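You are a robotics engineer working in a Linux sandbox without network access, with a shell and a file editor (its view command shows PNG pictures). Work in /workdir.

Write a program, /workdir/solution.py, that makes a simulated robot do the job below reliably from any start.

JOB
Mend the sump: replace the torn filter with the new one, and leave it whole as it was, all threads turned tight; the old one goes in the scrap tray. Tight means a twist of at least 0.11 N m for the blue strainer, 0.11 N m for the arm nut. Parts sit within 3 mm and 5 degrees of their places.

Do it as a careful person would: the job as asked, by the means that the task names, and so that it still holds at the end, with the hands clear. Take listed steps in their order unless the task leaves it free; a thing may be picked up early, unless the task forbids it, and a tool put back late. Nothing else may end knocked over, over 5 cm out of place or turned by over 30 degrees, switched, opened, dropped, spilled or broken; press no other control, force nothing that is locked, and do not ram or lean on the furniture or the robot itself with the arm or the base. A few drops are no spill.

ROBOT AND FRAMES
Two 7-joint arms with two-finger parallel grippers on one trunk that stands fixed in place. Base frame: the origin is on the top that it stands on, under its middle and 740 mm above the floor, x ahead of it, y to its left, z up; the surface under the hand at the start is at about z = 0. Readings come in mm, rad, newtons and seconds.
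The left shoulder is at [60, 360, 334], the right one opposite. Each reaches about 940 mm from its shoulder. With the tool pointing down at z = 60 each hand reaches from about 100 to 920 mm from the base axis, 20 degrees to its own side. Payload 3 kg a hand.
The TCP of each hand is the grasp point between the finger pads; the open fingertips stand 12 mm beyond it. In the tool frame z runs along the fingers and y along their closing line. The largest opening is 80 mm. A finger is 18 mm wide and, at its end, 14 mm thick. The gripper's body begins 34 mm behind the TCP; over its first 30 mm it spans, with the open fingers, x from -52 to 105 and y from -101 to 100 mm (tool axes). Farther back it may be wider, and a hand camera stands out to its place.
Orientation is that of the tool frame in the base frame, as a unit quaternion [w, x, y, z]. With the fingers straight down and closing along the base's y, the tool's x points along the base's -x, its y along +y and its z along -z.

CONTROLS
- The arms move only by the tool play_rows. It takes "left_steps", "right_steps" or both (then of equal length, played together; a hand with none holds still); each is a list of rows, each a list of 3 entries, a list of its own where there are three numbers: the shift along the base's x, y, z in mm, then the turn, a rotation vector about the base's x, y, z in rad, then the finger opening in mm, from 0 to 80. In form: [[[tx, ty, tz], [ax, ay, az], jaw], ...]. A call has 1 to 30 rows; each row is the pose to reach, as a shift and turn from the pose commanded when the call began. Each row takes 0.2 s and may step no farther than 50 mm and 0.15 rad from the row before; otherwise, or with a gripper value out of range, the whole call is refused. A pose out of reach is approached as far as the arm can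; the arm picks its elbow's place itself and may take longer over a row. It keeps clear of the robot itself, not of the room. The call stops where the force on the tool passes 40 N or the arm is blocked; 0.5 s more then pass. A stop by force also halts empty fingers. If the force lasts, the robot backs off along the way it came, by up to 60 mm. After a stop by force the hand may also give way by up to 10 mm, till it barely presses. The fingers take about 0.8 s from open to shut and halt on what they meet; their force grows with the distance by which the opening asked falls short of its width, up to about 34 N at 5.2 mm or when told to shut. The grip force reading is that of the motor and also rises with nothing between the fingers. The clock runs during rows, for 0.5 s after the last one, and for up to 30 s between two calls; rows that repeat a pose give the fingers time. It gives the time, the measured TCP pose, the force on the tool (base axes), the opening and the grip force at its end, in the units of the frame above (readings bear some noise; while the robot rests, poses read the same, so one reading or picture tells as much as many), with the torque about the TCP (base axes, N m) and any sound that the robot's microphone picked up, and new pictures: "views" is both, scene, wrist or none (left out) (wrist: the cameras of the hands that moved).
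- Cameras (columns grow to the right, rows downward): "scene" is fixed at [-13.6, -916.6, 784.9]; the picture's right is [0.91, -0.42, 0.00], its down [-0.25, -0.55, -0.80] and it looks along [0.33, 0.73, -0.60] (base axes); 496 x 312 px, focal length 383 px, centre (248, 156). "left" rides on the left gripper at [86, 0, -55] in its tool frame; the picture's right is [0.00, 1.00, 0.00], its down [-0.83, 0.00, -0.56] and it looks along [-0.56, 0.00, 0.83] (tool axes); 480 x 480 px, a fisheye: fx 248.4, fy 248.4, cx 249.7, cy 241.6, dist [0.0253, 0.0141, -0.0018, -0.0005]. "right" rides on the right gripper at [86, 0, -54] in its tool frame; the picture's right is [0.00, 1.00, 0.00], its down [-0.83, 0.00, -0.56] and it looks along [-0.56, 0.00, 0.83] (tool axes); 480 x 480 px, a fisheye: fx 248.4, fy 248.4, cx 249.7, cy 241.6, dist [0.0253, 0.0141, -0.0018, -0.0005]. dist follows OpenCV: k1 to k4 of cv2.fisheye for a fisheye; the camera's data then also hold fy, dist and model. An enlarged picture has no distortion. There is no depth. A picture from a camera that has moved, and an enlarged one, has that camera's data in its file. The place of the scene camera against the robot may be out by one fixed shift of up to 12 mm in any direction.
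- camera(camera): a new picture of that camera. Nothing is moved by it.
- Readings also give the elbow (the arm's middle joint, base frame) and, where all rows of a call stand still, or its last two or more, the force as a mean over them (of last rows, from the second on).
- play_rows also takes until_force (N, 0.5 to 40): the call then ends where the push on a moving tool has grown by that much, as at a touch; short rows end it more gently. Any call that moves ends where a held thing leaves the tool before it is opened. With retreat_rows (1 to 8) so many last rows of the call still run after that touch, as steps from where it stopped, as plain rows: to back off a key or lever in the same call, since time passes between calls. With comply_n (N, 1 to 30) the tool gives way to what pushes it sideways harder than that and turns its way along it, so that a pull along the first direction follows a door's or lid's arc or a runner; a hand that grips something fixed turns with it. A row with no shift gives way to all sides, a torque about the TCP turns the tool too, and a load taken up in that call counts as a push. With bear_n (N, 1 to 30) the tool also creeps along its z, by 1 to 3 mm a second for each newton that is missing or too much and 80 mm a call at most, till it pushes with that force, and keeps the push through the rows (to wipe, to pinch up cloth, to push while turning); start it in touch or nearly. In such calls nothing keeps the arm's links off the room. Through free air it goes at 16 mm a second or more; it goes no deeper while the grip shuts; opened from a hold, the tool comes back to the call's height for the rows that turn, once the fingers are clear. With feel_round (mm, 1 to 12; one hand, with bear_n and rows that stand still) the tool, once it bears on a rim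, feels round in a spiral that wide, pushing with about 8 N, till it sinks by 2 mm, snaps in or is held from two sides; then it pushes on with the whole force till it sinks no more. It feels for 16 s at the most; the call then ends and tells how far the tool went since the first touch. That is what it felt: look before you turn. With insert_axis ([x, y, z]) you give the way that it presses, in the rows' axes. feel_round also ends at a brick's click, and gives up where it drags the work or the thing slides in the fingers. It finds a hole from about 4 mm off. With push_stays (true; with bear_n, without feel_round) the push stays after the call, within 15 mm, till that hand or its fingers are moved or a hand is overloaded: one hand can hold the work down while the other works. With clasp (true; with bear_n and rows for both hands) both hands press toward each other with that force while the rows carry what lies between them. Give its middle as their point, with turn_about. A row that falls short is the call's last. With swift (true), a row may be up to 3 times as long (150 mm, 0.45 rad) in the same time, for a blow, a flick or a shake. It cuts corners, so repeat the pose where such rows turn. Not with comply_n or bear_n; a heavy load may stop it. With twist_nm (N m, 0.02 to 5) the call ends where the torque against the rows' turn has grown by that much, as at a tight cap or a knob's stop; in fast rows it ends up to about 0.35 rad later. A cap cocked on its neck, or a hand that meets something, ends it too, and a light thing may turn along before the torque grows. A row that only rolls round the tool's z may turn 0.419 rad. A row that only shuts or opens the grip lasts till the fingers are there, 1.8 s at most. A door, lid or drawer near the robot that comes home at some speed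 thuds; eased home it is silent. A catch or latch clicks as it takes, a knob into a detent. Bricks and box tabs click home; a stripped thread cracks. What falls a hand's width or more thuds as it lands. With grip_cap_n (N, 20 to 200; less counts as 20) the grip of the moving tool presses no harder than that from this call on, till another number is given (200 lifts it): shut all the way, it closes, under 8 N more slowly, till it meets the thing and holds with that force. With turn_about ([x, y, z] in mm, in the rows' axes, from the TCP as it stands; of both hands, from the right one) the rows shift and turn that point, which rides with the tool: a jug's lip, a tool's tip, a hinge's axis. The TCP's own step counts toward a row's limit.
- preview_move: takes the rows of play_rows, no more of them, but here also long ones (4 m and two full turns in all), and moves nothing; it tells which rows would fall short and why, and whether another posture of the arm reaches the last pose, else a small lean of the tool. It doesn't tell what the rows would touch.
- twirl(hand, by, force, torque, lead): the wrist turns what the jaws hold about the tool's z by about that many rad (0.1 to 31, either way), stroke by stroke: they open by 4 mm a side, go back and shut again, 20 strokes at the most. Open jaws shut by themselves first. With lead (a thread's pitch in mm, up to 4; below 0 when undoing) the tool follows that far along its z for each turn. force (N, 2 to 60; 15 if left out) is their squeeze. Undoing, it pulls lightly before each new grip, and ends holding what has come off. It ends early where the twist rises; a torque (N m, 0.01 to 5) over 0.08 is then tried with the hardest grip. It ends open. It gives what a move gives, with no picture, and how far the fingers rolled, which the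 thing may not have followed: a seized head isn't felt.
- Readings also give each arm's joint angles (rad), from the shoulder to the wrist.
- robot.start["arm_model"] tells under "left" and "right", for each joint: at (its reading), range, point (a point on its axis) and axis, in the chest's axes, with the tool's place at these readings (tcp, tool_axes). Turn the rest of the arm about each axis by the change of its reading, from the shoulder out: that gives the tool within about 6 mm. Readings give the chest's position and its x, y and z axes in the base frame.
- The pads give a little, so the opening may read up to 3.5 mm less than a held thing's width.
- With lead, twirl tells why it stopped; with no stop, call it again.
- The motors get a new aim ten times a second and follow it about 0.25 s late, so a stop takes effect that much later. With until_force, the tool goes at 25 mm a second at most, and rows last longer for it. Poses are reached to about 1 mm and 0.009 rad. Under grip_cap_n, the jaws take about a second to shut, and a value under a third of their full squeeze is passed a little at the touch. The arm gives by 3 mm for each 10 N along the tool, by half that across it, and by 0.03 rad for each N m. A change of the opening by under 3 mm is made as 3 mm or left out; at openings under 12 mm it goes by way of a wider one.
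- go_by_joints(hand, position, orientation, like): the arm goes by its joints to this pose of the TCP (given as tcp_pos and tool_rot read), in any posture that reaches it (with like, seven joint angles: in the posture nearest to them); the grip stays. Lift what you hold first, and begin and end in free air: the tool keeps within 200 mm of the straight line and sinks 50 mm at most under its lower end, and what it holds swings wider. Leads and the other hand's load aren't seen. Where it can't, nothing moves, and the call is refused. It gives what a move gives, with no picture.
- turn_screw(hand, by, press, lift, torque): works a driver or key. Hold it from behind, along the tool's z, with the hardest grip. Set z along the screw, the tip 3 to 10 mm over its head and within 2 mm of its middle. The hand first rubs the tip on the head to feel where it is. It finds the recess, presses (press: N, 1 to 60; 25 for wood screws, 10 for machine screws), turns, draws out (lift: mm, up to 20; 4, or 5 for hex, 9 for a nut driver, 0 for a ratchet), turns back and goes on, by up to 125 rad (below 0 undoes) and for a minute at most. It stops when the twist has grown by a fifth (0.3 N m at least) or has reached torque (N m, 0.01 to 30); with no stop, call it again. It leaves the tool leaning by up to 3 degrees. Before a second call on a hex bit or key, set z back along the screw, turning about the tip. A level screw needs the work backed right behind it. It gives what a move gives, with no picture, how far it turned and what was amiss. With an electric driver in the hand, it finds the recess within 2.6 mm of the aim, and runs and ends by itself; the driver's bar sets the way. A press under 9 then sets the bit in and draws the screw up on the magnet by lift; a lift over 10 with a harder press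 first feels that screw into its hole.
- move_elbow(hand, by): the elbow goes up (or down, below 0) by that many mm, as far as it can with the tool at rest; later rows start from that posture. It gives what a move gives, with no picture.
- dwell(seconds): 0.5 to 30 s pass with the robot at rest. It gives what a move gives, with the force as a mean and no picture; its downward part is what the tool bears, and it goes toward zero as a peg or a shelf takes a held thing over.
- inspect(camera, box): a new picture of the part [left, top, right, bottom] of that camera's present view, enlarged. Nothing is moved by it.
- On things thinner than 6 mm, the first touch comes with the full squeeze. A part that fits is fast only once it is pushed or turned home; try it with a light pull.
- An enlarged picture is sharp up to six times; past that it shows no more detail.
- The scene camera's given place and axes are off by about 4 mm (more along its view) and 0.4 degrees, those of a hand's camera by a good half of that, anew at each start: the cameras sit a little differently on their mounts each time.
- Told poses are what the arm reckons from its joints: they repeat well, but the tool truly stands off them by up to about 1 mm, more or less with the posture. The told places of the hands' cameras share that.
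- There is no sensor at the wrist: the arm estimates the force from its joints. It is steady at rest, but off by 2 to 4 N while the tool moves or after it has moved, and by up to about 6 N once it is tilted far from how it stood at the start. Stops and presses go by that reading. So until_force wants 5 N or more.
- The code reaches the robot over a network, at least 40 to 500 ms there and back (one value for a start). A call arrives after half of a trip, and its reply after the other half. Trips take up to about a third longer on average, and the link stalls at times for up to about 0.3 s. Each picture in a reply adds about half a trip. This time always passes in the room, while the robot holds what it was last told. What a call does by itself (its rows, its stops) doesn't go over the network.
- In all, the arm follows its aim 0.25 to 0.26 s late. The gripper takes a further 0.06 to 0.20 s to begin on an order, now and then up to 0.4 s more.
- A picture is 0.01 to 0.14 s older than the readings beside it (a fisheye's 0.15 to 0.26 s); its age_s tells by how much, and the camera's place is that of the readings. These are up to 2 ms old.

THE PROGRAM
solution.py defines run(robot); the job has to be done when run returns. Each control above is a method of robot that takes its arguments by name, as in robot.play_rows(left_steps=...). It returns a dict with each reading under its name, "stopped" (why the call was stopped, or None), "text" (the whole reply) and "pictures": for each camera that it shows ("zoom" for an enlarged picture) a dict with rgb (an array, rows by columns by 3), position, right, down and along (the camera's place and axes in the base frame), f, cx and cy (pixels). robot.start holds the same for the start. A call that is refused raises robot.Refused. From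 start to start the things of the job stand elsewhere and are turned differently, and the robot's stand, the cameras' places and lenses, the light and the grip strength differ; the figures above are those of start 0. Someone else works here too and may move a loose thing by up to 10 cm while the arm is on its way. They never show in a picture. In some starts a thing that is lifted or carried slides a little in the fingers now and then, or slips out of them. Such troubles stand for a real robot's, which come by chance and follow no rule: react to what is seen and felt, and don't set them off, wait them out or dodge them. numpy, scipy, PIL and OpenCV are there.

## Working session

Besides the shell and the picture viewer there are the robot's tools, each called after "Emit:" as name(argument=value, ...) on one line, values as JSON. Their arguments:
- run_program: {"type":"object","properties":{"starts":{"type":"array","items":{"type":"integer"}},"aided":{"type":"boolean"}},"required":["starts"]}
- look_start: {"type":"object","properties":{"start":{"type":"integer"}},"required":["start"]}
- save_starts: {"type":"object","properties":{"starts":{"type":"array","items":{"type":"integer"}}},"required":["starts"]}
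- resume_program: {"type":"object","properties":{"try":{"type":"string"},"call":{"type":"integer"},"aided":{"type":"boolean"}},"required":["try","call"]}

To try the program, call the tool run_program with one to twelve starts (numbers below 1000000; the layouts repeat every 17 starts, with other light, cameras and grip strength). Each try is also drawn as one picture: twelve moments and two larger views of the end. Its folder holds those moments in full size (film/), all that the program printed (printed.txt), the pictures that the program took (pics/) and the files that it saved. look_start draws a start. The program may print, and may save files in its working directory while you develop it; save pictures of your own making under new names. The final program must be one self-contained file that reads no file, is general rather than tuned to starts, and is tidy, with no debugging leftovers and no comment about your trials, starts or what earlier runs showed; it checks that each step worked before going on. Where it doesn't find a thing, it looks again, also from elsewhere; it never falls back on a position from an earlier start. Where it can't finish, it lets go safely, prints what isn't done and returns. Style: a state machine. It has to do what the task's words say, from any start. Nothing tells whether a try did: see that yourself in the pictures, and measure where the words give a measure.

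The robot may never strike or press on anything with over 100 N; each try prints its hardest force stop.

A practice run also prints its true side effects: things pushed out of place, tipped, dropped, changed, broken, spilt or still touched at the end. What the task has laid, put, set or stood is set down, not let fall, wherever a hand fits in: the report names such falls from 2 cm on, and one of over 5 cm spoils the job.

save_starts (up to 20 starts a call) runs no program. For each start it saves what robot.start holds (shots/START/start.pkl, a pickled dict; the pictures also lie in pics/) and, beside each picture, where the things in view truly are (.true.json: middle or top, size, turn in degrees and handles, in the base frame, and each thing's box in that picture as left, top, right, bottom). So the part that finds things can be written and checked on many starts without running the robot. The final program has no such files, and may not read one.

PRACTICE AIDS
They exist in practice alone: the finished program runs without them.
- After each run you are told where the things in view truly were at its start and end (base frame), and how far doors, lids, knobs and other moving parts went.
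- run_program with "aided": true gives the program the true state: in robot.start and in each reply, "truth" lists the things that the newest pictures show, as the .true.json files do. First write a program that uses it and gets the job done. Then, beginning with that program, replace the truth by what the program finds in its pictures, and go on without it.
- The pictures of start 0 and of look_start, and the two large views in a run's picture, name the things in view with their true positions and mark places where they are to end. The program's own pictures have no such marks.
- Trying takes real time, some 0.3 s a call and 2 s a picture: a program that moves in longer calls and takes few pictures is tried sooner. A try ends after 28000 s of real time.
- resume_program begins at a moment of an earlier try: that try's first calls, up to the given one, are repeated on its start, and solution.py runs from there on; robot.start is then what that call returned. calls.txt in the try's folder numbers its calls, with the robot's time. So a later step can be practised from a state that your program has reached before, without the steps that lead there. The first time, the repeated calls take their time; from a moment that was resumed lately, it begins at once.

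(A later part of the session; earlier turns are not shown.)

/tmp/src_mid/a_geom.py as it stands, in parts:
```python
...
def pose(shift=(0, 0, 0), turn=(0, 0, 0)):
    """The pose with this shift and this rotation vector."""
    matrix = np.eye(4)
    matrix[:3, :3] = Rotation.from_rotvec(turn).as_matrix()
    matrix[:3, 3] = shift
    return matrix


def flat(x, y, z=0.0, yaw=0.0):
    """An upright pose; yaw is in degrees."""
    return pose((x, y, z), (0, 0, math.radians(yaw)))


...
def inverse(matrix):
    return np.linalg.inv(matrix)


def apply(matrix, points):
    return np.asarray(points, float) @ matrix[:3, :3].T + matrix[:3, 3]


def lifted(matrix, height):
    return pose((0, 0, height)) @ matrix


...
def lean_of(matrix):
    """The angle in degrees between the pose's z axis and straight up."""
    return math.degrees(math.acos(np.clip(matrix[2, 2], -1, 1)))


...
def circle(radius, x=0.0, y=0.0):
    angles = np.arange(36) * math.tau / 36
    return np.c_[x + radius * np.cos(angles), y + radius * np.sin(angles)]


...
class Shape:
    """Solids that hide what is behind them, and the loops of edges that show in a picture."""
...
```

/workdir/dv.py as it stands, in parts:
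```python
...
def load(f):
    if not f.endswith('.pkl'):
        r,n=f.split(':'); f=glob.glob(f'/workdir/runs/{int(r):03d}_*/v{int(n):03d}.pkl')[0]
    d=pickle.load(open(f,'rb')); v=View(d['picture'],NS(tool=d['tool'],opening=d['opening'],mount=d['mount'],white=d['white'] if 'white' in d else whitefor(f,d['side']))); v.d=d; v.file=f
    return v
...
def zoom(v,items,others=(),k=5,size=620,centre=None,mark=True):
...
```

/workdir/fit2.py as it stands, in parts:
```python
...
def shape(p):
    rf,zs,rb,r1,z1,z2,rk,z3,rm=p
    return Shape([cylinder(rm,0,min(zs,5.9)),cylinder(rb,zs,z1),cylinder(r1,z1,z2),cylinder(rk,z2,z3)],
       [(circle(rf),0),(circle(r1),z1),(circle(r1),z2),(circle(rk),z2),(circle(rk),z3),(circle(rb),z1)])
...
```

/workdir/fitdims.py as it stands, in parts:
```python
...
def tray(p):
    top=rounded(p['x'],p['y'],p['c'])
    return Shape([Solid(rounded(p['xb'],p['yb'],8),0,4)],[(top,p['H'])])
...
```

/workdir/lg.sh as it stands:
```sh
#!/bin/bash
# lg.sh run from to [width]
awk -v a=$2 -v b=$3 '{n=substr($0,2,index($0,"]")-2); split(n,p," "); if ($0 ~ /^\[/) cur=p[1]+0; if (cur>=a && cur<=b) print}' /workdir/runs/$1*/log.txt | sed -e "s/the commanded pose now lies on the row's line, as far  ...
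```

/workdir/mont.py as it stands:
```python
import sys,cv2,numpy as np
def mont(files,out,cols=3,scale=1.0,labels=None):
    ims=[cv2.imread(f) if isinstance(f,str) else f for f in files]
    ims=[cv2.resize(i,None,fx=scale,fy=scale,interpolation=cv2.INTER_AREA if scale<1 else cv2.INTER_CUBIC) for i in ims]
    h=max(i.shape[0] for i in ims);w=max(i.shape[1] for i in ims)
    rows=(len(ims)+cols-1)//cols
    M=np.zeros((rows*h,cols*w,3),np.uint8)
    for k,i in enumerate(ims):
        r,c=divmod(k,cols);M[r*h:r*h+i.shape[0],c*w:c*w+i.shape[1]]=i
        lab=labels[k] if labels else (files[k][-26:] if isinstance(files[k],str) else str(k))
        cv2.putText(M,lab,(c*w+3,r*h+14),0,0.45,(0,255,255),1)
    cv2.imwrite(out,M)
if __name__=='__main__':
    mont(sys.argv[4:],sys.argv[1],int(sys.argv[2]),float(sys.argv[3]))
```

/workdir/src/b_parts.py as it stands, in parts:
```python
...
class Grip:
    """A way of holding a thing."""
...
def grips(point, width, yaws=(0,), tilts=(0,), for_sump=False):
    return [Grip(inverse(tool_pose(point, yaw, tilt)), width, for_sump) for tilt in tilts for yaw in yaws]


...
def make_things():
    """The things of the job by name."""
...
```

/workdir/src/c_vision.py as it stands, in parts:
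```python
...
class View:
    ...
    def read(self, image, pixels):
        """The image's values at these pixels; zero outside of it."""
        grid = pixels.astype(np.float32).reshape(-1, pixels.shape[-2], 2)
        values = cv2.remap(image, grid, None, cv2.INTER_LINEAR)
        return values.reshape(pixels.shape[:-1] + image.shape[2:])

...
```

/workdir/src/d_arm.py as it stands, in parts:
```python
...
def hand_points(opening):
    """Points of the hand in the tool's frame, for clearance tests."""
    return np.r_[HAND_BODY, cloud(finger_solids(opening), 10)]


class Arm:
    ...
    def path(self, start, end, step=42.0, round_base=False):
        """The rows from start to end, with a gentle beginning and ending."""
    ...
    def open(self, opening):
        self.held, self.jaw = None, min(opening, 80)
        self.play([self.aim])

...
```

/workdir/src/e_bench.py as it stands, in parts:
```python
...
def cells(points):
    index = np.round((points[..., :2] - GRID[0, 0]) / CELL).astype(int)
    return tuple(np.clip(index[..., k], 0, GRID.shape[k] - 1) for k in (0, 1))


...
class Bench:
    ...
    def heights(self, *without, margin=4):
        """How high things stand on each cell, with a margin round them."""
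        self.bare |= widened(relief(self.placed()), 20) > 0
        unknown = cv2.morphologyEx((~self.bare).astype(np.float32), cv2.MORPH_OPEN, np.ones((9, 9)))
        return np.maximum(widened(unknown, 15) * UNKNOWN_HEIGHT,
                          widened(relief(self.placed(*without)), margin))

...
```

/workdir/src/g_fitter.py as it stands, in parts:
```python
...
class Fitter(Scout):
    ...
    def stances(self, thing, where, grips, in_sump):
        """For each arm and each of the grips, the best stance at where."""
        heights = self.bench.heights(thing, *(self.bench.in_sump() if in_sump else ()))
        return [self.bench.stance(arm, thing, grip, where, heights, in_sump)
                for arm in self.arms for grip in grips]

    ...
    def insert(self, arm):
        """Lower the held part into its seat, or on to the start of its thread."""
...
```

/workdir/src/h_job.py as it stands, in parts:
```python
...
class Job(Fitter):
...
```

```bash
cd /workdir; grep -n "PRINT" runs/027_start46/log.txt | head -5 | cut -c1-160; ./lg.sh 027_start46 215 275 200 | sed 's/ J \[[^]]*\]//'
```

```text
290:[258  461.0] PRINT Trouble: the torn filter didn't come to stand.
298:[263  472.3] PRINT Trouble: the torn filter didn't come to stand.
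306:[268  482.7] PRINT Trouble: the torn filter didn't come to stand.
314:[273  493.4] PRINT Trouble: the torn filter didn't come to stand.
322:[278  503.8] PRINT Trouble: the torn filter didn't come to stand.
[215 383.3] open r 1 (347.3 -570.0 15.5 y-0.0 l0.1) F [-1.02,-1.28,0.41] Tz -0.01 o 75.5 
[216 386.4] feel r 12 {uf: 12} (346.9 -570.1 47.5 y0.1 l0.2) F [-0.8,1.2,-2.3] Tz 0.03 o 75.5 
[218 388.0] follow r 3 (347.4 -570.3 86.2 y-0.0 l0.1) F [0.97,0.6,-0.39] Tz -0.03 o 75.5 
[219 388.0] photo sight<set_down<put_aside
[219 388.0] locate [.,steel screen:(349.9 -569.2 0.0 y-90.1 l0.0),[ 349.9 -569. 0. ],160,[]] -> True 0.2s TRUE [350.0,-569.0,11.0] y-180.0 t0 [0.0,21.0]
[219 388.0] sight [right,steel screen:(349.9 -569.2 0.0 y-90.1 l0.0)] -> None 0.3s TRUE [350.0,-569.0,11.0] y-180.0 t0 [0.0,21.0]
[219 388.0] set_down [right,(350.0 -570.0 0.0 y-90.0 l0.0)] -> None 0.9s
[219 388.0] STATE SCRAP torn filter
[219 388.0] plan [torn filter:(319.2 -10.5 12.0 y-0.0 l0.0),(252.9 -372.0 4.0 y93.6 l0.0),False] -> [<left (319.2 -10.5 64.0 y-90.0 l0.0) 0.01>,<left (252.9 -372.0 54.0 y-120.2 l35.0) 0.07>] 0.0s
[221 392.3] follow r 14 (479.6 -359.3 449.9 y-0.0 l0.1) F [0.7,-1.33,-0.14] Tz -0.1 o 75.5 
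[222 396.5] swing r 0 (-117.6 -740.8 449.6 y-115.0 l0.3) F [0.2,0.7,-2.0] Tz 0.11 o 75.5 
[223 398.4] swing l 0 (480.0 360.1 449.8 y-0.0 l0.3) F [0.2,1.3,-1.3] Tz -0.07 o 59.4 
[225 403.8] follow l 22 (318.8 -10.7 109.0 y-89.9 l0.2) F [0.26,0.05,-0.38] Tz 0.07 o 68.5 
[226 404.9] follow l 2 (318.9 -10.7 89.1 y-89.9 l0.2) F [-0.4,0.5,0.1] Tz 0.0 o 68.5 
[227 407.5] feel l 10 {uf: 7.0} (318.7 -10.8 64.0 y-89.9 l0.2) F [0.3,0.0,1.8] Tz -0.01 o 68.5 
[228 409.5] shut_on l 2 (318.8 -10.8 64.2 y-89.9 l0.2) F [0.3,-0.04,1.99] Tz -0.01 o 47.2 
[229 414.4] feel l 21 {uf: 20} (318.9 -10.3 142.2 y-89.9 l0.2) F [-1.2,0.3,-1.0] Tz 0.06 o 47.2 
[229 414.4] spot [torn filter:None,(0.0 0.0 0.0 y-0.0 l0.0),[<left (319.2 -10.5 64.0 y-90.0 l0.0) 0.01>,<left (252.9 -372.0 54.0 y-120.2 l35.0) 0.07>],[319.2 -10.5 142. ]] -> (550.0 -150.0 0.0 y-0.0 l
[231 419.7] follow l 21 (549.9 -149.7 124.7 y-91.0 l0.1) F [-0.66,0.2,-0.63] Tz 0.09 o 47.2 
[232 419.7] photo check_grip<set_down<fetch torn filter believed (549.8 -149.8 72.7 y-91.0 l0.1) TRUE [550.0,-149.0,101.0] y-91.0 t0 [73.0,130.0]
[232 419.7] seen_in_hand [(549.2 -149.0 72.0 y-91.0 l0.2),0.82]
[233 424.9] feel l 21 {uf: 7.0} (550.4 -150.8 52.2 y-91.0 l0.2) F [-0.8,-0.2,0.0] Tz 0.07 o 47.2 ["row 21: FORCE; "]
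[234 426.0] open l 1 (549.6 -150.3 52.3 y-91.0 l0.2) F [-0.64,-0.25,-0.59] Tz 0.02 o 60.2 
[235 427.3] feel l 3 {uf: 5} (549.7 -150.2 48.2 y-91.0 l0.2) F [-0.5,0.5,-0.5] Tz 0.0 o 60.2 
[236 428.3] open l 1 (549.6 -150.2 48.2 y-91.0 l0.2) F [-0.56,0.49,-0.6] Tz 0.01 o 74.2 
[237 431.4] feel l 12 {uf: 12} (549.6 -149.9 79.7 y-91.0 l0.1) F [0.7,1.1,-0.2] Tz -0.03 o 74.2 
[239 432.9] follow l 3 (550.0 -150.3 111.7 y-91.0 l0.2) F [-0.12,0.78,-0.03] Tz -0.05 o 74.2 
[240 432.9] photo sight<set_down<fetch
[240 432.9] locate [.,torn filter:(550.2 -149.6 0.0 y155.3 l0.0),[ 549.8 -150.1 0. ],160,[]] -> True 0.7s TRUE [550.0,-150.0,29.0] y-91.0 t0 [0.0,57.0]
[240 432.9] sight [left,torn filter:(550.2 -149.6 0.0 y155.3 l0.0)] -> None 0.7s TRUE [550.0,-150.0,29.0] y-91.0 t0 [0.0,57.0]
[240 432.9] set_down [left,(550.0 -150.0 0.0 y-0.0 l0.0)] -> None 1.2s
[240 432.9] plan [torn filter:(550.2 -149.6 0.0 y155.3 l0.0),(252.9 -372.0 4.0 y93.6 l0.0),False] -> [<left (550.2 -149.6 50.0 y-46.1 l35.0) 0.39>,None] 0.1s
[242 437.1] follow l 11 (550.1 -149.5 159.4 y-46.2 l34.9) F [-1.21,2.68,-0.75] Tz -0.12 o 68.2 
[243 437.1] photo sight<approach<fetch
[243 437.1] locate [.,torn filter:(550.1 -149.9 0.0 y-58.6 l0.0),[ 550.2 -149.6 0. ],160,[]] -> True 0.4s TRUE [550.0,-150.0,29.0] y-91.0 t0 [0.0,57.0]
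[243 437.1] sight [left,torn filter:(550.1 -149.9 0.0 y-58.6 l0.0)] -> None 0.5s TRUE [550.0,-150.0,29.0] y-91.0 t0 [0.0,57.0]
[245 439.9] follow l 5 (549.7 -149.9 105.3 y-46.2 l34.9) F [-0.75,1.78,-0.04] Tz -0.01 o 68.2 
[246 439.9] photo sight<approach<fetch
[246 439.9] locate [.,torn filter:(550.0 -150.2 0.0 y78.7 l0.0),[ 550.1 -149.9 0. ],160,[]] -> True 0.4s TRUE [550.0,-150.0,29.0] y-91.0 t0 [0.0,57.0]
[246 439.9] sight [left,torn filter:(550.0 -150.2 0.0 y78.7 l0.0)] -> None 0.5s TRUE [550.0,-150.0,29.0] y-91.0 t0 [0.0,57.0]
[247 442.1] follow l 4 (550.0 -150.0 77.5 y-46.2 l34.9) F [-0.4,1.5,0.4] Tz -0.03 o 68.2 
[248 444.9] feel l 11 {uf: 7.0} (550.0 -149.6 49.5 y-46.2 l34.9) F [-1.4,1.7,0.2] Tz 0.06 o 68.2 
[249 446.9] shut_on l 2 (549.9 -150.1 49.5 y-46.2 l34.9) F [-0.89,2.22,0.37] Tz 0.04 o 46.4 
[250 446.9] photo grasp<fetch<scrap torn filter believed (549.8 -150.1 -0.5 y-46.2 l0.1) TRUE [550.0,-150.0,29.0] y-91.0 t0 [0.0,57.0]
[250 446.9] seen_in_hand [(549.9 -150.3 -0.0 y-46.0 l0.2),0.72]
[251 449.3] feel l 7 {uf: 20} (550.0 -150.4 61.7 y-46.2 l34.9) F [-0.5,2.3,-0.2] Tz -0.2 o 46.4 
[251 449.3] fetch [torn filter:None,(252.9 -372.0 4.0 y93.6 l0.0)] -> left 3.2s
[253 453.7] follow l 17 (253.3 -371.8 164.2 y-120.1 l34.9) F [-0.12,1.49,-1.23] Tz 0.07 o 46.4 
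[254 453.7] photo sight<scrap<work torn filter believed (253.4 -371.8 114.2 y-120.1 l0.1) TRUE [253.0,-372.0,144.0] y-165.0 t0 [115.0,172.0]
[254 453.7] locate [.,scrap tray:(262.5 -374.7 0.0 y92.3 l0.0),[ 252.9 -372. 0. ],160,[[.,(253.4 -371.8 114.2 y-120.1 l0.1)]]] -> True 0.2s TRUE [256.0,-371.0,14.0] y-87.0 t0 [0.0,28.0]
[254 453.7] sight [left,scrap tray:(262.5 -374.7 0.0 y92.3 l0.0)] -> None 0.2s TRUE [256.0,-371.0,14.0] y-87.0 t0 [0.0,28.0]
[256 456.1] follow l 5 (262.5 -375.1 122.8 y-119.8 l34.8) F [-1.01,1.01,-0.96] Tz 0.18 o 46.2 
[257 456.1] photo check_grip<set_down<scrap torn filter believed (262.6 -374.9 72.8 y-119.8 l0.2) TRUE [262.0,-375.0,102.0] y-165.0 t0 [74.0,131.0]
[257 456.1] seen_in_hand [(260.7 -377.3 66.0 y-119.9 l0.2),0.75]
[258 461.0] feel l 19 {uf: 7.0} (262.9 -375.1 53.4 y-119.9 l34.8) F [-1.2,1.2,0.0] Tz 0.14 o 46.2 
[258 461.0] PRINT Trouble: the torn filter didn't come to stand.
[258 461.0] STATE RECOVER 
[259 463.7] feel l 10 {uf: 20} (262.3 -375.2 78.0 y-119.8 l34.8) F [-1.0,1.1,-2.3] Tz 0.1 o 46.2 
[259 463.7] spot [torn filter:None,(0.0 0.0 0.0 y0.0 l0.0),[<left None inf>],[ 262.5 -374.7 77.9],[[ 510. -110. 0.]]] -> (390.0 -290.0 0.0 y0.0 l0.0) 0.1s
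[261 466.9] follow l 11 (391.1 -287.0 129.1 y-108.1 l34.8) F [-1.22,2.51,-1.48] Tz 0.16 o 46.2 
[262 466.9] photo check_grip<set_down<put_aside torn filter believed (389.7 -289.6 72.3 y-108.1 l0.2) TRUE [391.0,-287.0,109.0] y-153.0 t0 [80.0,137.0]
[262 466.9] seen_in_hand [(390.3 -290.0 72.3 y-108.4 l0.3),0.67]
[263 472.3] feel l 21 {uf: 7.0} (391.4 -287.5 49.3 y-108.1 l34.9) F [-1.6,1.2,1.5] Tz 0.31 o 46.2 
[263 472.3] PRINT Trouble: the torn filter didn't come to stand.
[263 472.3] STATE RECOVER 
[264 474.9] feel l 10 {uf: 20} (391.7 -287.0 74.0 y-108.1 l34.8) F [-2.2,2.8,-1.4] Tz 0.19 o 46.2 
[264 474.9] spot [torn filter:None,(0.0 0.0 0.0 y0.0 l0.0),[<left None inf>],[ 391.4 -287.3 73.9],[[ 510. -110. 0.]]] -> (390.0 -290.0 0.0 y0.0 l0.0) 0.1s
[266 477.4] follow l 7 (391.6 -287.4 129.3 y-108.1 l34.8) F [-1.52,1.7,-2.34] Tz 0.23 o 46.2 
[267 477.4] photo check_grip<set_down<put_aside torn filter believed (390.7 -290.4 72.5 y-108.1 l0.2) TRUE [392.0,-287.0,109.0] y-153.0 t0 [80.0,137.0]
[267 477.4] seen_in_hand [(390.6 -290.1 72.5 y-108.3 l0.2),0.68]
[268 482.7] feel l 21 {uf: 7.0} (391.4 -287.5 49.1 y-108.1 l34.8) F [-1.4,1.4,-0.6] Tz 0.31 o 46.2 
[268 482.7] PRINT Trouble: the torn filter didn't come to stand.
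[268 482.7] STATE RECOVER 
[269 485.4] feel l 10 {uf: 20} (391.6 -287.1 74.1 y-108.1 l34.8) F [-1.6,2.4,-2.5] Tz 0.23 o 46.2 
[269 485.4] spot [torn filter:None,(0.0 0.0 0.0 y-0.0 l0.0),[<left None inf>],[ 391. -286.9 73.9],[[ 510. -110. 0.]]] -> (390.0 -290.0 0.0 y-0.0 l0.0) 0.1s
[271 487.9] follow l 7 (391.2 -286.8 129.3 y-108.1 l34.8) F [-1.75,2.0,-2.53] Tz 0.17 o 46.2 
[272 487.9] photo check_grip<set_down<put_aside torn filter believed (390.2 -289.5 72.5 y-108.1 l0.2) TRUE [391.0,-287.0,109.0] y-153.0 t0 [80.0,138.0]
[272 487.9] seen_in_hand [(390.3 -289.8 72.6 y-108.4 l0.3),0.68]
[273 493.4] feel l 22 {uf: 7.0} (391.2 -287.5 48.9 y-108.1 l34.8) F [-0.1,0.6,-0.5] Tz 0.07 o 46.2 
[273 493.4] PRINT Trouble: the torn filter didn't come to stand.
[273 493.4] STATE RECOVER 
[274 496.1] feel l 10 {uf: 20} (391.4 -287.4 73.8 y-108.1 l34.8) F [-0.5,0.8,-1.4] Tz 0.01 o 46.2 
[274 496.1] spot [torn filter:None,(0.0 0.0 0.0 y-0.0 l0.0),[<left None inf>],[ 391.1 -287.1 73.8],[[ 510. -110. 0.]]] -> (390.0 -290.0 0.0 y-0.0 l0.0) 0.1s
```

```bash
cd /workdir && grep "PRINT" runs/027_start47/log.txt | head -3 | cut -c1-160; ./lg.sh 027_start47 200 213 260 | sed 's/ J \[[^]]*\]//'; echo; ./lg.sh 027_start48 143 162 220 | sed 's/ J \[[^]]*\]//'; echo;  ./lg.sh 027_start49 328 340 220 | sed 's/ J \[[^]]*\]//'
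```

```text
[211  411.9] PRINT Trouble: no hand can get at the torn filter or its place.
[213  417.5] PRINT Trouble: no hand can get at the torn filter or its place.
[215  421.9] PRINT Trouble: no hand can get at the torn filter or its place.
[200 390.1] feel r 22 {uf: 20} (368.7 -202.4 169.3 y90.3 l12.1) F [-0.6,0.4,-2.1] Tz -0.06 o 49.5 
[200 390.1] fetch [steel screen:None] -> right 0.4s
[200 390.1] spot [steel screen:None,(0.0 -0.0 0.0 y-90.0 l0.0),[<right None inf>],[ 369.1 -202.4 169.5],[[370. 30. 0.]]] -> (590.0 -330.0 0.0 y-15.0 l0.0) 0.3s
[202 396.6] follow r 24 (589.5 -332.9 90.0 y75.1 l12.0) F [-1.53,-0.78,-0.73] Tz 0.17 o 49.5 
[203 396.6] photo check_grip<set_down<put_aside steel screen believed (590.3 -330.0 72.5 y-14.9 l0.1) TRUE [590.0,-331.0,83.0] y-105.0 t0 [72.0,94.0]
[203 396.6] seen_in_hand [(589.1 -330.0 72.3 y-15.1 l0.2),0.82]
[204 402.4] feel r 21 {uf: 7.0} (589.6 -333.1 17.3 y75.1 l12.0) F [-0.9,-1.3,-0.7] Tz 0.19 o 49.5 ["row 20: FORCE; "]
[205 403.6] open r 1 (589.6 -333.1 17.2 y75.1 l12.0) F [-1.12,-1.53,-0.26] Tz 0.16 o 61.6 
[206 405.2] feel r 2 {uf: 5} (589.5 -333.0 16.9 y75.1 l12.0) F [-1.0,-1.7,-0.2] Tz 0.15 o 61.6 ["row 2: FORCE; "]
[207 406.5] open r 1 (589.5 -333.0 16.9 y75.1 l12.0) F [-1.1,-1.64,-0.19] Tz 0.15 o 75.7 
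[208 409.9] feel r 12 {uf: 12} (588.7 -332.8 48.8 y75.1 l12.0) F [-1.8,-0.7,-1.0] Tz -0.09 o 75.7 
[210 411.9] follow r 3 (588.8 -332.6 87.6 y75.1 l12.0) F [-1.37,-0.63,-0.18] Tz 0.04 o 75.7 
[211 411.9] photo sight<set_down<put_aside
[211 411.9] locate [.,steel screen:(589.4 -330.6 0.0 y-15.1 l0.0),[ 589.2 -330.3 0. ],160,[]] -> True 0.3s TRUE [590.0,-331.0,11.0] y-105.0 t0 [0.0,21.0]
[211 411.9] sight [right,steel screen:(589.4 -330.6 0.0 y-15.1 l0.0)] -> None 0.3s TRUE [590.0,-331.0,11.0] y-105.0 t0 [0.0,21.0]
[211 411.9] set_down [right,(590.0 -330.0 0.0 y-15.0 l0.0)] -> None 0.9s
[211 411.9] STATE SCRAP torn filter
[211 411.9] PRINT Trouble: no hand can get at the torn filter or its place.
[211 411.9] STATE RECOVER 
[212 414.1] open r 1 (588.8 -332.6 87.5 y75.1 l12.0) F [-1.11,-0.68,-0.55] Tz 0.05 o 79.6 
[213 417.5] feel r 12 {uf: 12} (589.1 -332.7 120.0 y75.1 l12.0) F [-2.0,0.0,-2.0] Tz 0.0 o 79.6 
[213 417.5] STATE SCRAP torn filter
[213 417.5] PRINT Trouble: no hand can get at the torn filter or its place.
[213 417.5] STATE RECOVER 

[143 212.9] follow l 2 (319.6 -294.4 154.4 y-90.1 l0.3) F [-0.8,0.6,0.6] Tz -0.12 o 60.5 
[144 215.6] feel l 11 {uf: 7.0} (319.2 -295.3 126.3 y-90.1 l0.3) F [-2.4,1.2,-0.4] Tz 0.06 o 60.5 
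[145 217.7] shut_on l 2 (319.6 -294.1 126.2 y-90.1 l0.2) F [-2.7,1.19,-0.56] Tz 0.08 o 40.0 
[146 221.0] feel l 14 {uf: 20} (319.1 -294.5 170.9 y-90.1 l0.1) F [-0.4,1.2,-3.2] Tz -0.03 o 40.0 
[146 221.0] fetch [spray arm:None] -> left 0.2s
[146 221.0] spot [spray arm:None,(0.0 0.0 0.0 y90.0 l0.0),[<left None inf>],[ 319.4 -294.7 171. ],[[310. -30. 0.]]] -> (330.0 130.0 0.0 y30.0 l0.0) 0.1s
[148 223.5] follow l 21 (324.7 -76.0 177.3 y-74.4 l0.1) F [-1.1,1.9,-1.6] Tz -0.12 o 0.0 ['row 9: the held thing left the tool; the commanded pose is now the measured one']
[149 226.0] after_slip r 0 {'seconds': 2} (-117.4 -740.3 450.0 y-114.9 l0.3) F [-0.02,1.13,0.48] Tz -0.28 o 79.9 
[149 226.0] PRINT Trouble: the spray arm slipped in the left hand.
[149 226.0] STATE RECOVER 
[150 229.0] feel l 12 {uf: 12} (324.7 -75.8 209.2 y-74.5 l0.1) F [-1.6,0.8,0.1] Tz -0.15 o 0.0 
[150 229.0] STATE FIND spray arm
[152 231.1] follow l 7 (324.4 -75.6 250.1 y-103.6 l0.3) F [-1.12,0.37,-1.58] Tz -0.14 o 0.0 
[153 231.1] photo find<work<work
[153 231.1] locate [.,spray arm:(413.2 -69.2 21.5 y-174.6 l180.0),[324.7 -76.1 162.3],250,[]] -> True 0.9s TRUE [413.0,-70.0,13.0] y-85.0 t174 [-11.0,37.0]
[153 231.1] STATE TAKE_OFF blue strainer
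[153 231.1] plan [blue strainer:(319.3 -209.7 47.0 y0.0 l0.0),None,False] -> [<left (319.3 -209.7 92.0 y-135.0 l0.0) 0.01>,None] 0.0s
[155 234.4] follow l 8 (319.1 -209.4 137.0 y-134.7 l0.1) F [-0.09,0.58,-1.79] Tz 0.1 o 52.9 
[156 235.3] follow l 2 (319.3 -209.7 117.6 y-134.8 l0.2) F [-1.4,0.6,-0.9] Tz 0.02 o 52.9 
[157 237.9] feel l 10 {uf: 7.0} (319.8 -209.3 91.9 y-134.7 l0.1) F [-1.8,0.9,0.3] Tz 0.09 o 52.9 
[158 239.2] shut_on l 2 (320.1 -209.6 92.1 y-135.0 l0.1) F [-1.45,-0.27,0.37] Tz 0.01 o 32.4 
[159 240.8] spin l 5 (319.3 -209.5 93.0 y-44.8 l0.1) F [-2.9,1.0,1.4] Tz 0.04 o 32.4 
[160 242.3] feel l 5 {uf: 9} (319.3 -209.5 93.0 y-44.9 l0.1) F [-1.8,0.0,-1.2] Tz 0.05 o 32.4 ["row 5: FORCE; "]
[161 243.3] follow l 2 (319.3 -209.5 93.0 y-45.0 l0.1) F [-2.0,0.6,1.2] Tz 0.03 o 32.4 
[162 244.4] open l 1 (319.2 -209.6 91.8 y-45.0 l0.1) F [-1.51,0.55,-0.45] Tz -0.05 o 45.4 

[329 587.4] follow l 17 (209.9 51.5 155.4 y-109.1 l0.1) F [-0.13,-0.41,0.29] Tz 0.04 o 53.0 
[330 587.4] photo sight<approach<fetch
[330 587.4] locate [.,blue strainer:(210.0 50.7 0.0 y-37.5 l0.0),[210.4 50.9 0. ],160,[]] -> True 0.8s TRUE [210.0,50.0,25.0] y116.0 t0 [0.0,50.0]
[330 587.4] sight [left,blue strainer:(210.0 50.7 0.0 y-37.5 l0.0)] -> None 0.9s TRUE [210.0,50.0,25.0] y116.0 t0 [0.0,50.0]
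[332 590.4] follow l 5 (210.1 51.2 85.9 y-109.1 l0.1) F [-0.15,-0.71,1.11] Tz -0.05 o 53.0 
[333 590.4] photo sight<approach<fetch
[333 590.4] locate [.,blue strainer:(210.0 50.7 0.0 y-37.5 l0.0),[210. 50.7 0. ],130,[]] -> False 0.1s TRUE [121.0,76.0,23.0] y93.0 t67 [-20.0,65.0]
[333 590.4] locate [.,blue strainer:(99.7 83.0 12.8 y-18.0 l67.0),[210. 50.7 0. ],160,[]] -> True 0.8s TRUE [121.0,76.0,23.0] y93.0 t67 [-20.0,65.0]
[333 590.4] sight [left,blue strainer:(99.7 83.0 12.8 y-18.0 l67.0)] -> None 1.0s TRUE [121.0,76.0,23.0] y93.0 t67 [-20.0,65.0]
[333 590.4] PRINT Trouble: no hand can get at the blue strainer or its place.
[333 590.4] STATE RECOVER 
[334 592.7] open l 1 (210.1 51.3 85.9 y-109.1 l0.1) F [-0.17,-0.45,1.19] Tz -0.06 o 67.0 
[335 595.9] feel l 12 {uf: 12} (209.9 51.4 117.9 y-109.1 l0.1) F [-0.2,-0.9,-1.3] Tz 0.09 o 67.0 
[335 595.9] STATE STAND_UP blue strainer
[335 595.9] plan [blue strainer:(99.7 83.0 12.8 y-18.0 l67.0),None,False] -> [<right (136.8 70.9 34.7 y162.0 l12.0) 0.34>,None] 0.0s
[337 601.0] follow l 17 (480.0 359.7 449.9 y0.1 l0.3) F [-0.33,-0.99,-0.67] Tz -0.08 o 67.0 
[338 602.7] swing l 0 (423.5 569.9 449.8 y30.0 l0.1) F [-1.0,-1.1,1.4] Tz -0.13 o 67.0 
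[339 606.7] swing r 0 (480.1 -359.9 449.8 y-0.2 l0.3) F [-2.2,0.4,-0.6] Tz -0.11 o 63.7 
```

```bash
cd /workdir && cat > off.py <<'EOF'
"""Offline job: load a state file into a Job with a dummy robot."""
import pickle,glob,sys,time
for f in sorted(glob.glob('/workdir/src/[a-y]_*.py')): exec(compile(open(f).read(),f,'exec'))
class Dummy:
    Refused=KeyError
    start=pickle.load(open('/workdir/shots/0/start.pkl','rb'))
def job_from(path):
    job=Job(Dummy()); d=pickle.load(open(path,'rb')); job.__dict__.update(d['job'])
    job.bench.bare=np.unpackbits(d['bare'])[:job.bench.bare.size].reshape(job.bench.bare.shape).astype(bool)
    for k,x in d['things'].items(): job.things[k].__dict__.update(x)
    for a,x in zip(job.arms,d['arms']):
        a.__dict__.update(x); a.held=job.things.get(a.held); a.grip=a.grip and Grip(**a.grip)
    return job
def plan_image(job,marks=()):
    h=job.bench.heights(); im=cv2.applyColorMap(np.clip(h*0.85,0,255).astype(np.uint8),cv2.COLORMAP_VIRIDIS)
    im[job.bench.columns]=(0,0,200)
    for pts in marks:
        r,c=cells(pts); im[r,c]=(255,255,255)
    return cv2.resize(im[::-1,::-1][:, 60:-40],None,fx=1.5,fy=1.5,interpolation=cv2.INTER_NEAREST)
EOF
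cat > /tmp/h.py <<'EOF'
import sys; sys.path.insert(0,'/workdir')
from off import *
job=job_from('runs/027_start47/state211.pkl'); th=job.things['torn filter']
takes=job.stances(th,th.pose,th.grips,True); gives=job.stances(th,lifted(job.tray.pose,4),th.grips,False)
print([round(s.cost,2) for s in takes],[round(s.cost,2) for s in gives])
tool=th.pose@flat(0,0,0,-90)@inverse(th.grips[0].pose)
im=plan_image(job,[apply(tool,hand_points(68))])
import dv
v=dv.load('runs/027_start46/v257.pkl'); T=dv.make_things(); sh=T['torn filter'].shape
a=dv.zoom(v,[(sh,v.tool@v.d['grip'])],k=2.2,size=im.shape[0]); b=dv.zoom(v,[(sh,v.tool@v.d['grip'])],k=2.2,size=im.shape[0],mark=False)
cv2.imwrite('/tmp/m.png',np.hstack([im,a]))
EOF
python3 /tmp/h.py
```

```text
[inf, inf, inf, inf, inf, inf, inf, inf, inf, inf, inf, inf, inf, inf] [np.float64(0.86), 0.06, 0.07, 0.1, inf, 0.26, 0.11, inf, inf, inf, inf, inf, inf, inf]
```

View /tmp/m.png

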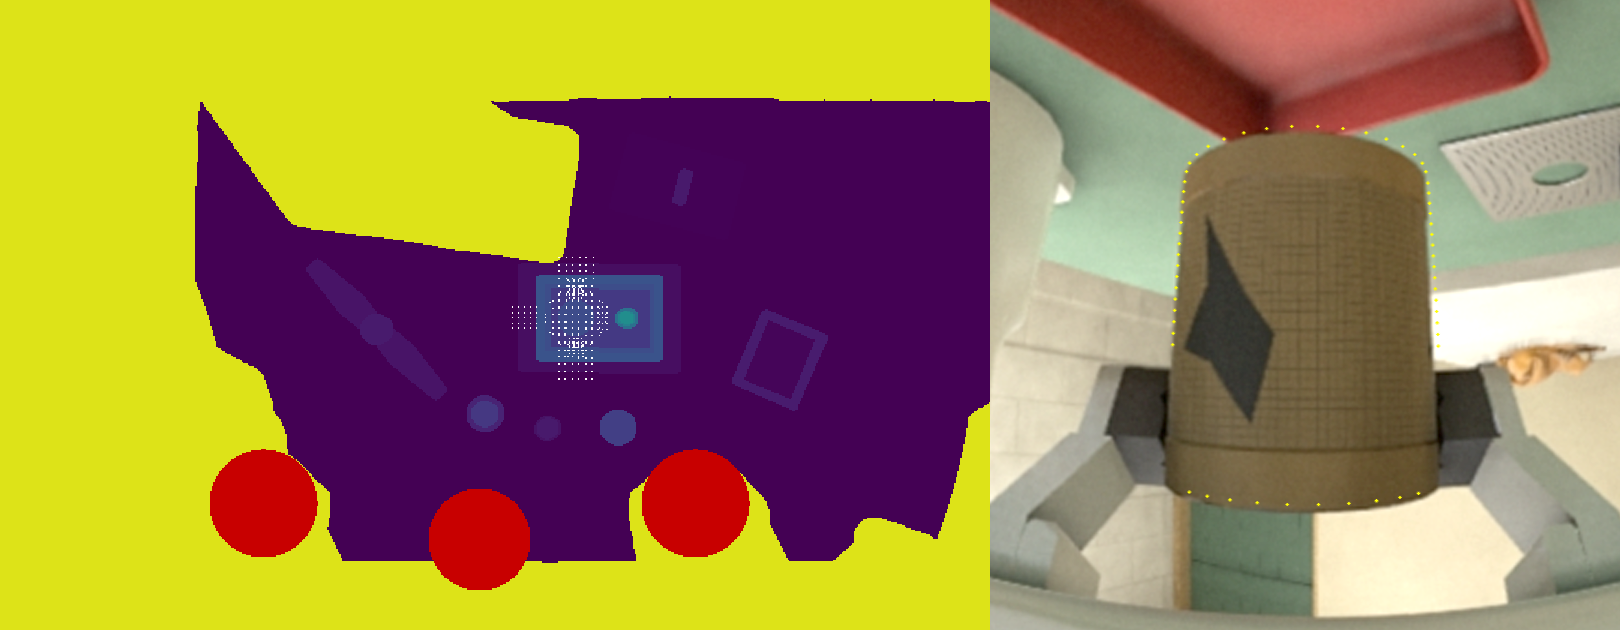

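```bash
cd /workdir && cat > /tmp/h.py <<'EOF'
import sys; sys.path.insert(0,'/workdir')
from dv import *
T=make_things()
V=[]
for f in sorted(glob.glob('runs/027_*/v*.pkl')):
    d=pickle.load(open(f,'rb'))
    if d['held'] and 'filter' in d['held'] and d['held'] in d['truth']:
        tilt=180-lean_of(d['tool'])
        V.append((f,d['held'],round(tilt),round((inverse(d['grip']))[:3,3][2]),round(math.degrees(math.atan2(d['grip'][0,2],-d['grip'][2,2])))))
from collections import Counter
print(Counter((v[1],v[4]) for v in V))
sel={}
for v in V: sel.setdefault((v[1],v[4]),v[0])
ims=[]
for k,f in list(sel.items())[:8]:
    v=load(f); th=T[k[0]]; w=v.tool@v.d['grip']; print(k,f)
    sh=Shape(th.shape.solids,th.shape.loops+[(circle(24),8),(circle(24),48.4)])
    ims.append(zoom(v,[(sh,w)],k=2.2,size=400))
while len(ims)%4: ims.append(ims[0]*0)
cv2.imwrite('/tmp/m.png',np.vstack([np.hstack(ims[i:i+4]) for i in range(0,len(ims),4)]))
EOF
python3 /tmp/h.py; cat fit3.py | head -40
```

```text
Counter({('torn filter', -35): 63, ('torn filter', 0): 28, ('filter', 0): 24, ('torn filter', 20): 6, ('filter', -35): 4, ('filter', 140): 4, ('filter', 35): 3, ('torn filter', 50): 3, ('filter', 50): 2, ('filter', -40): 2})
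('torn filter', 0) runs/027_start32/v232.pkl
('torn filter', 20) runs/027_start32/v254.pkl
('filter', 0) runs/027_start32/v283.pkl
('filter', -35) runs/027_start33/v284.pkl
('filter', 50) runs/027_start37/v278.pkl
('filter', 35) runs/027_start41/v272.pkl
('filter', 140) runs/027_start41/v293.pkl
('filter', -40) runs/027_start41/v337.pkl
from dv import *
import random; random.seed(1)
T=make_things()
def opt(shape,p,data,steps=(.8,.4,.2)):
    def score(p,keep=False):
        S=shape(p); out=[]
        for i,(v,w,fr,ax,o) in enumerate(data):
            w2,sh,_=fit_edges([v],S,w,o,fr,ax,reaches=(5,3,2.5))
            pts,px,n=shown_edges(v,S,w2,o); off,st=nearest_edges(v,px,n,2.5)
            out.append(np.mean(np.exp(-off**2/1.0)*np.minimum(st/.06,1)) if not keep else sh)
            if keep: data[i]=(v,w2,fr,ax,o)
        return np.array(out)
    p=np.array(p,float); print(score(p,True).round(2)); best=score(p).mean(); print(best)
    for step in steps:
        for i in range(len(p)):
            for sg in (1,-1):
                while True:
                    q=p.copy(); q[i]+=sg*step; s=score(q).mean()
                    if s>best+2e-4: best,p=s,q
                    else: break
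        print(p.round(1),best,score(p,True).round(2),flush=True)
    return p
F=[f for f in sorted(glob.glob('runs/025_start3[4-9]/v*.pkl')+glob.glob('runs/025_start4[13]/v*.pkl')+glob.glob('runs/024_*/v*.pkl'))]; random.shuffle(F)
D=[(f,pickle.load(open(f,'rb'))) for f in F]; D=[(f,{k:x for k,x in d.items() if k!='picture'}) for f,d in D]
ims=[]
def fshape(p):
    rt,rb,ri,h=p
    return Shape([cylinder(min(rt,rb),0,h)],[(circle(rt),h),(circle(ri),h),(circle(rb),0)])
data=[]
for f,d in D:
    if d['held'] in('filter','torn filter') and len(data)<16: v=load(f); data.append((v,v.tool@d['grip'],np.array([2,.7,2,.003,.003,.02]),v.tool,()))
for f,d in D:
    if not d['held'] and d['state']=='PUT_IN filter' and d['callers'][0]=='sight' and len(data)<28: data.append((load(f),d['poses']['filter'],ON_A_TOP,None,()))
p=opt(fshape,[24,24,19.9,56.8],data); ims+=[zoom(v,[(fshape(p),w)],k=2.8,size=520) for v,w,*_ in (data[0],data[1],data[17])]
def tshape(p):
    x,y,r,z=p
    return Shape([block(-60, 60, -50, 50, 0, TRAY_FLOOR), *frame(63, 53, 4, TRAY_FLOOR, z-.5)],[(rounded_rectangle(x,y,r),z)])
data=[]
for f,d in D:
    if d['callers'][0]=='sight' and d['callers'][1] in('scrap','check') and len(data)<24:
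```

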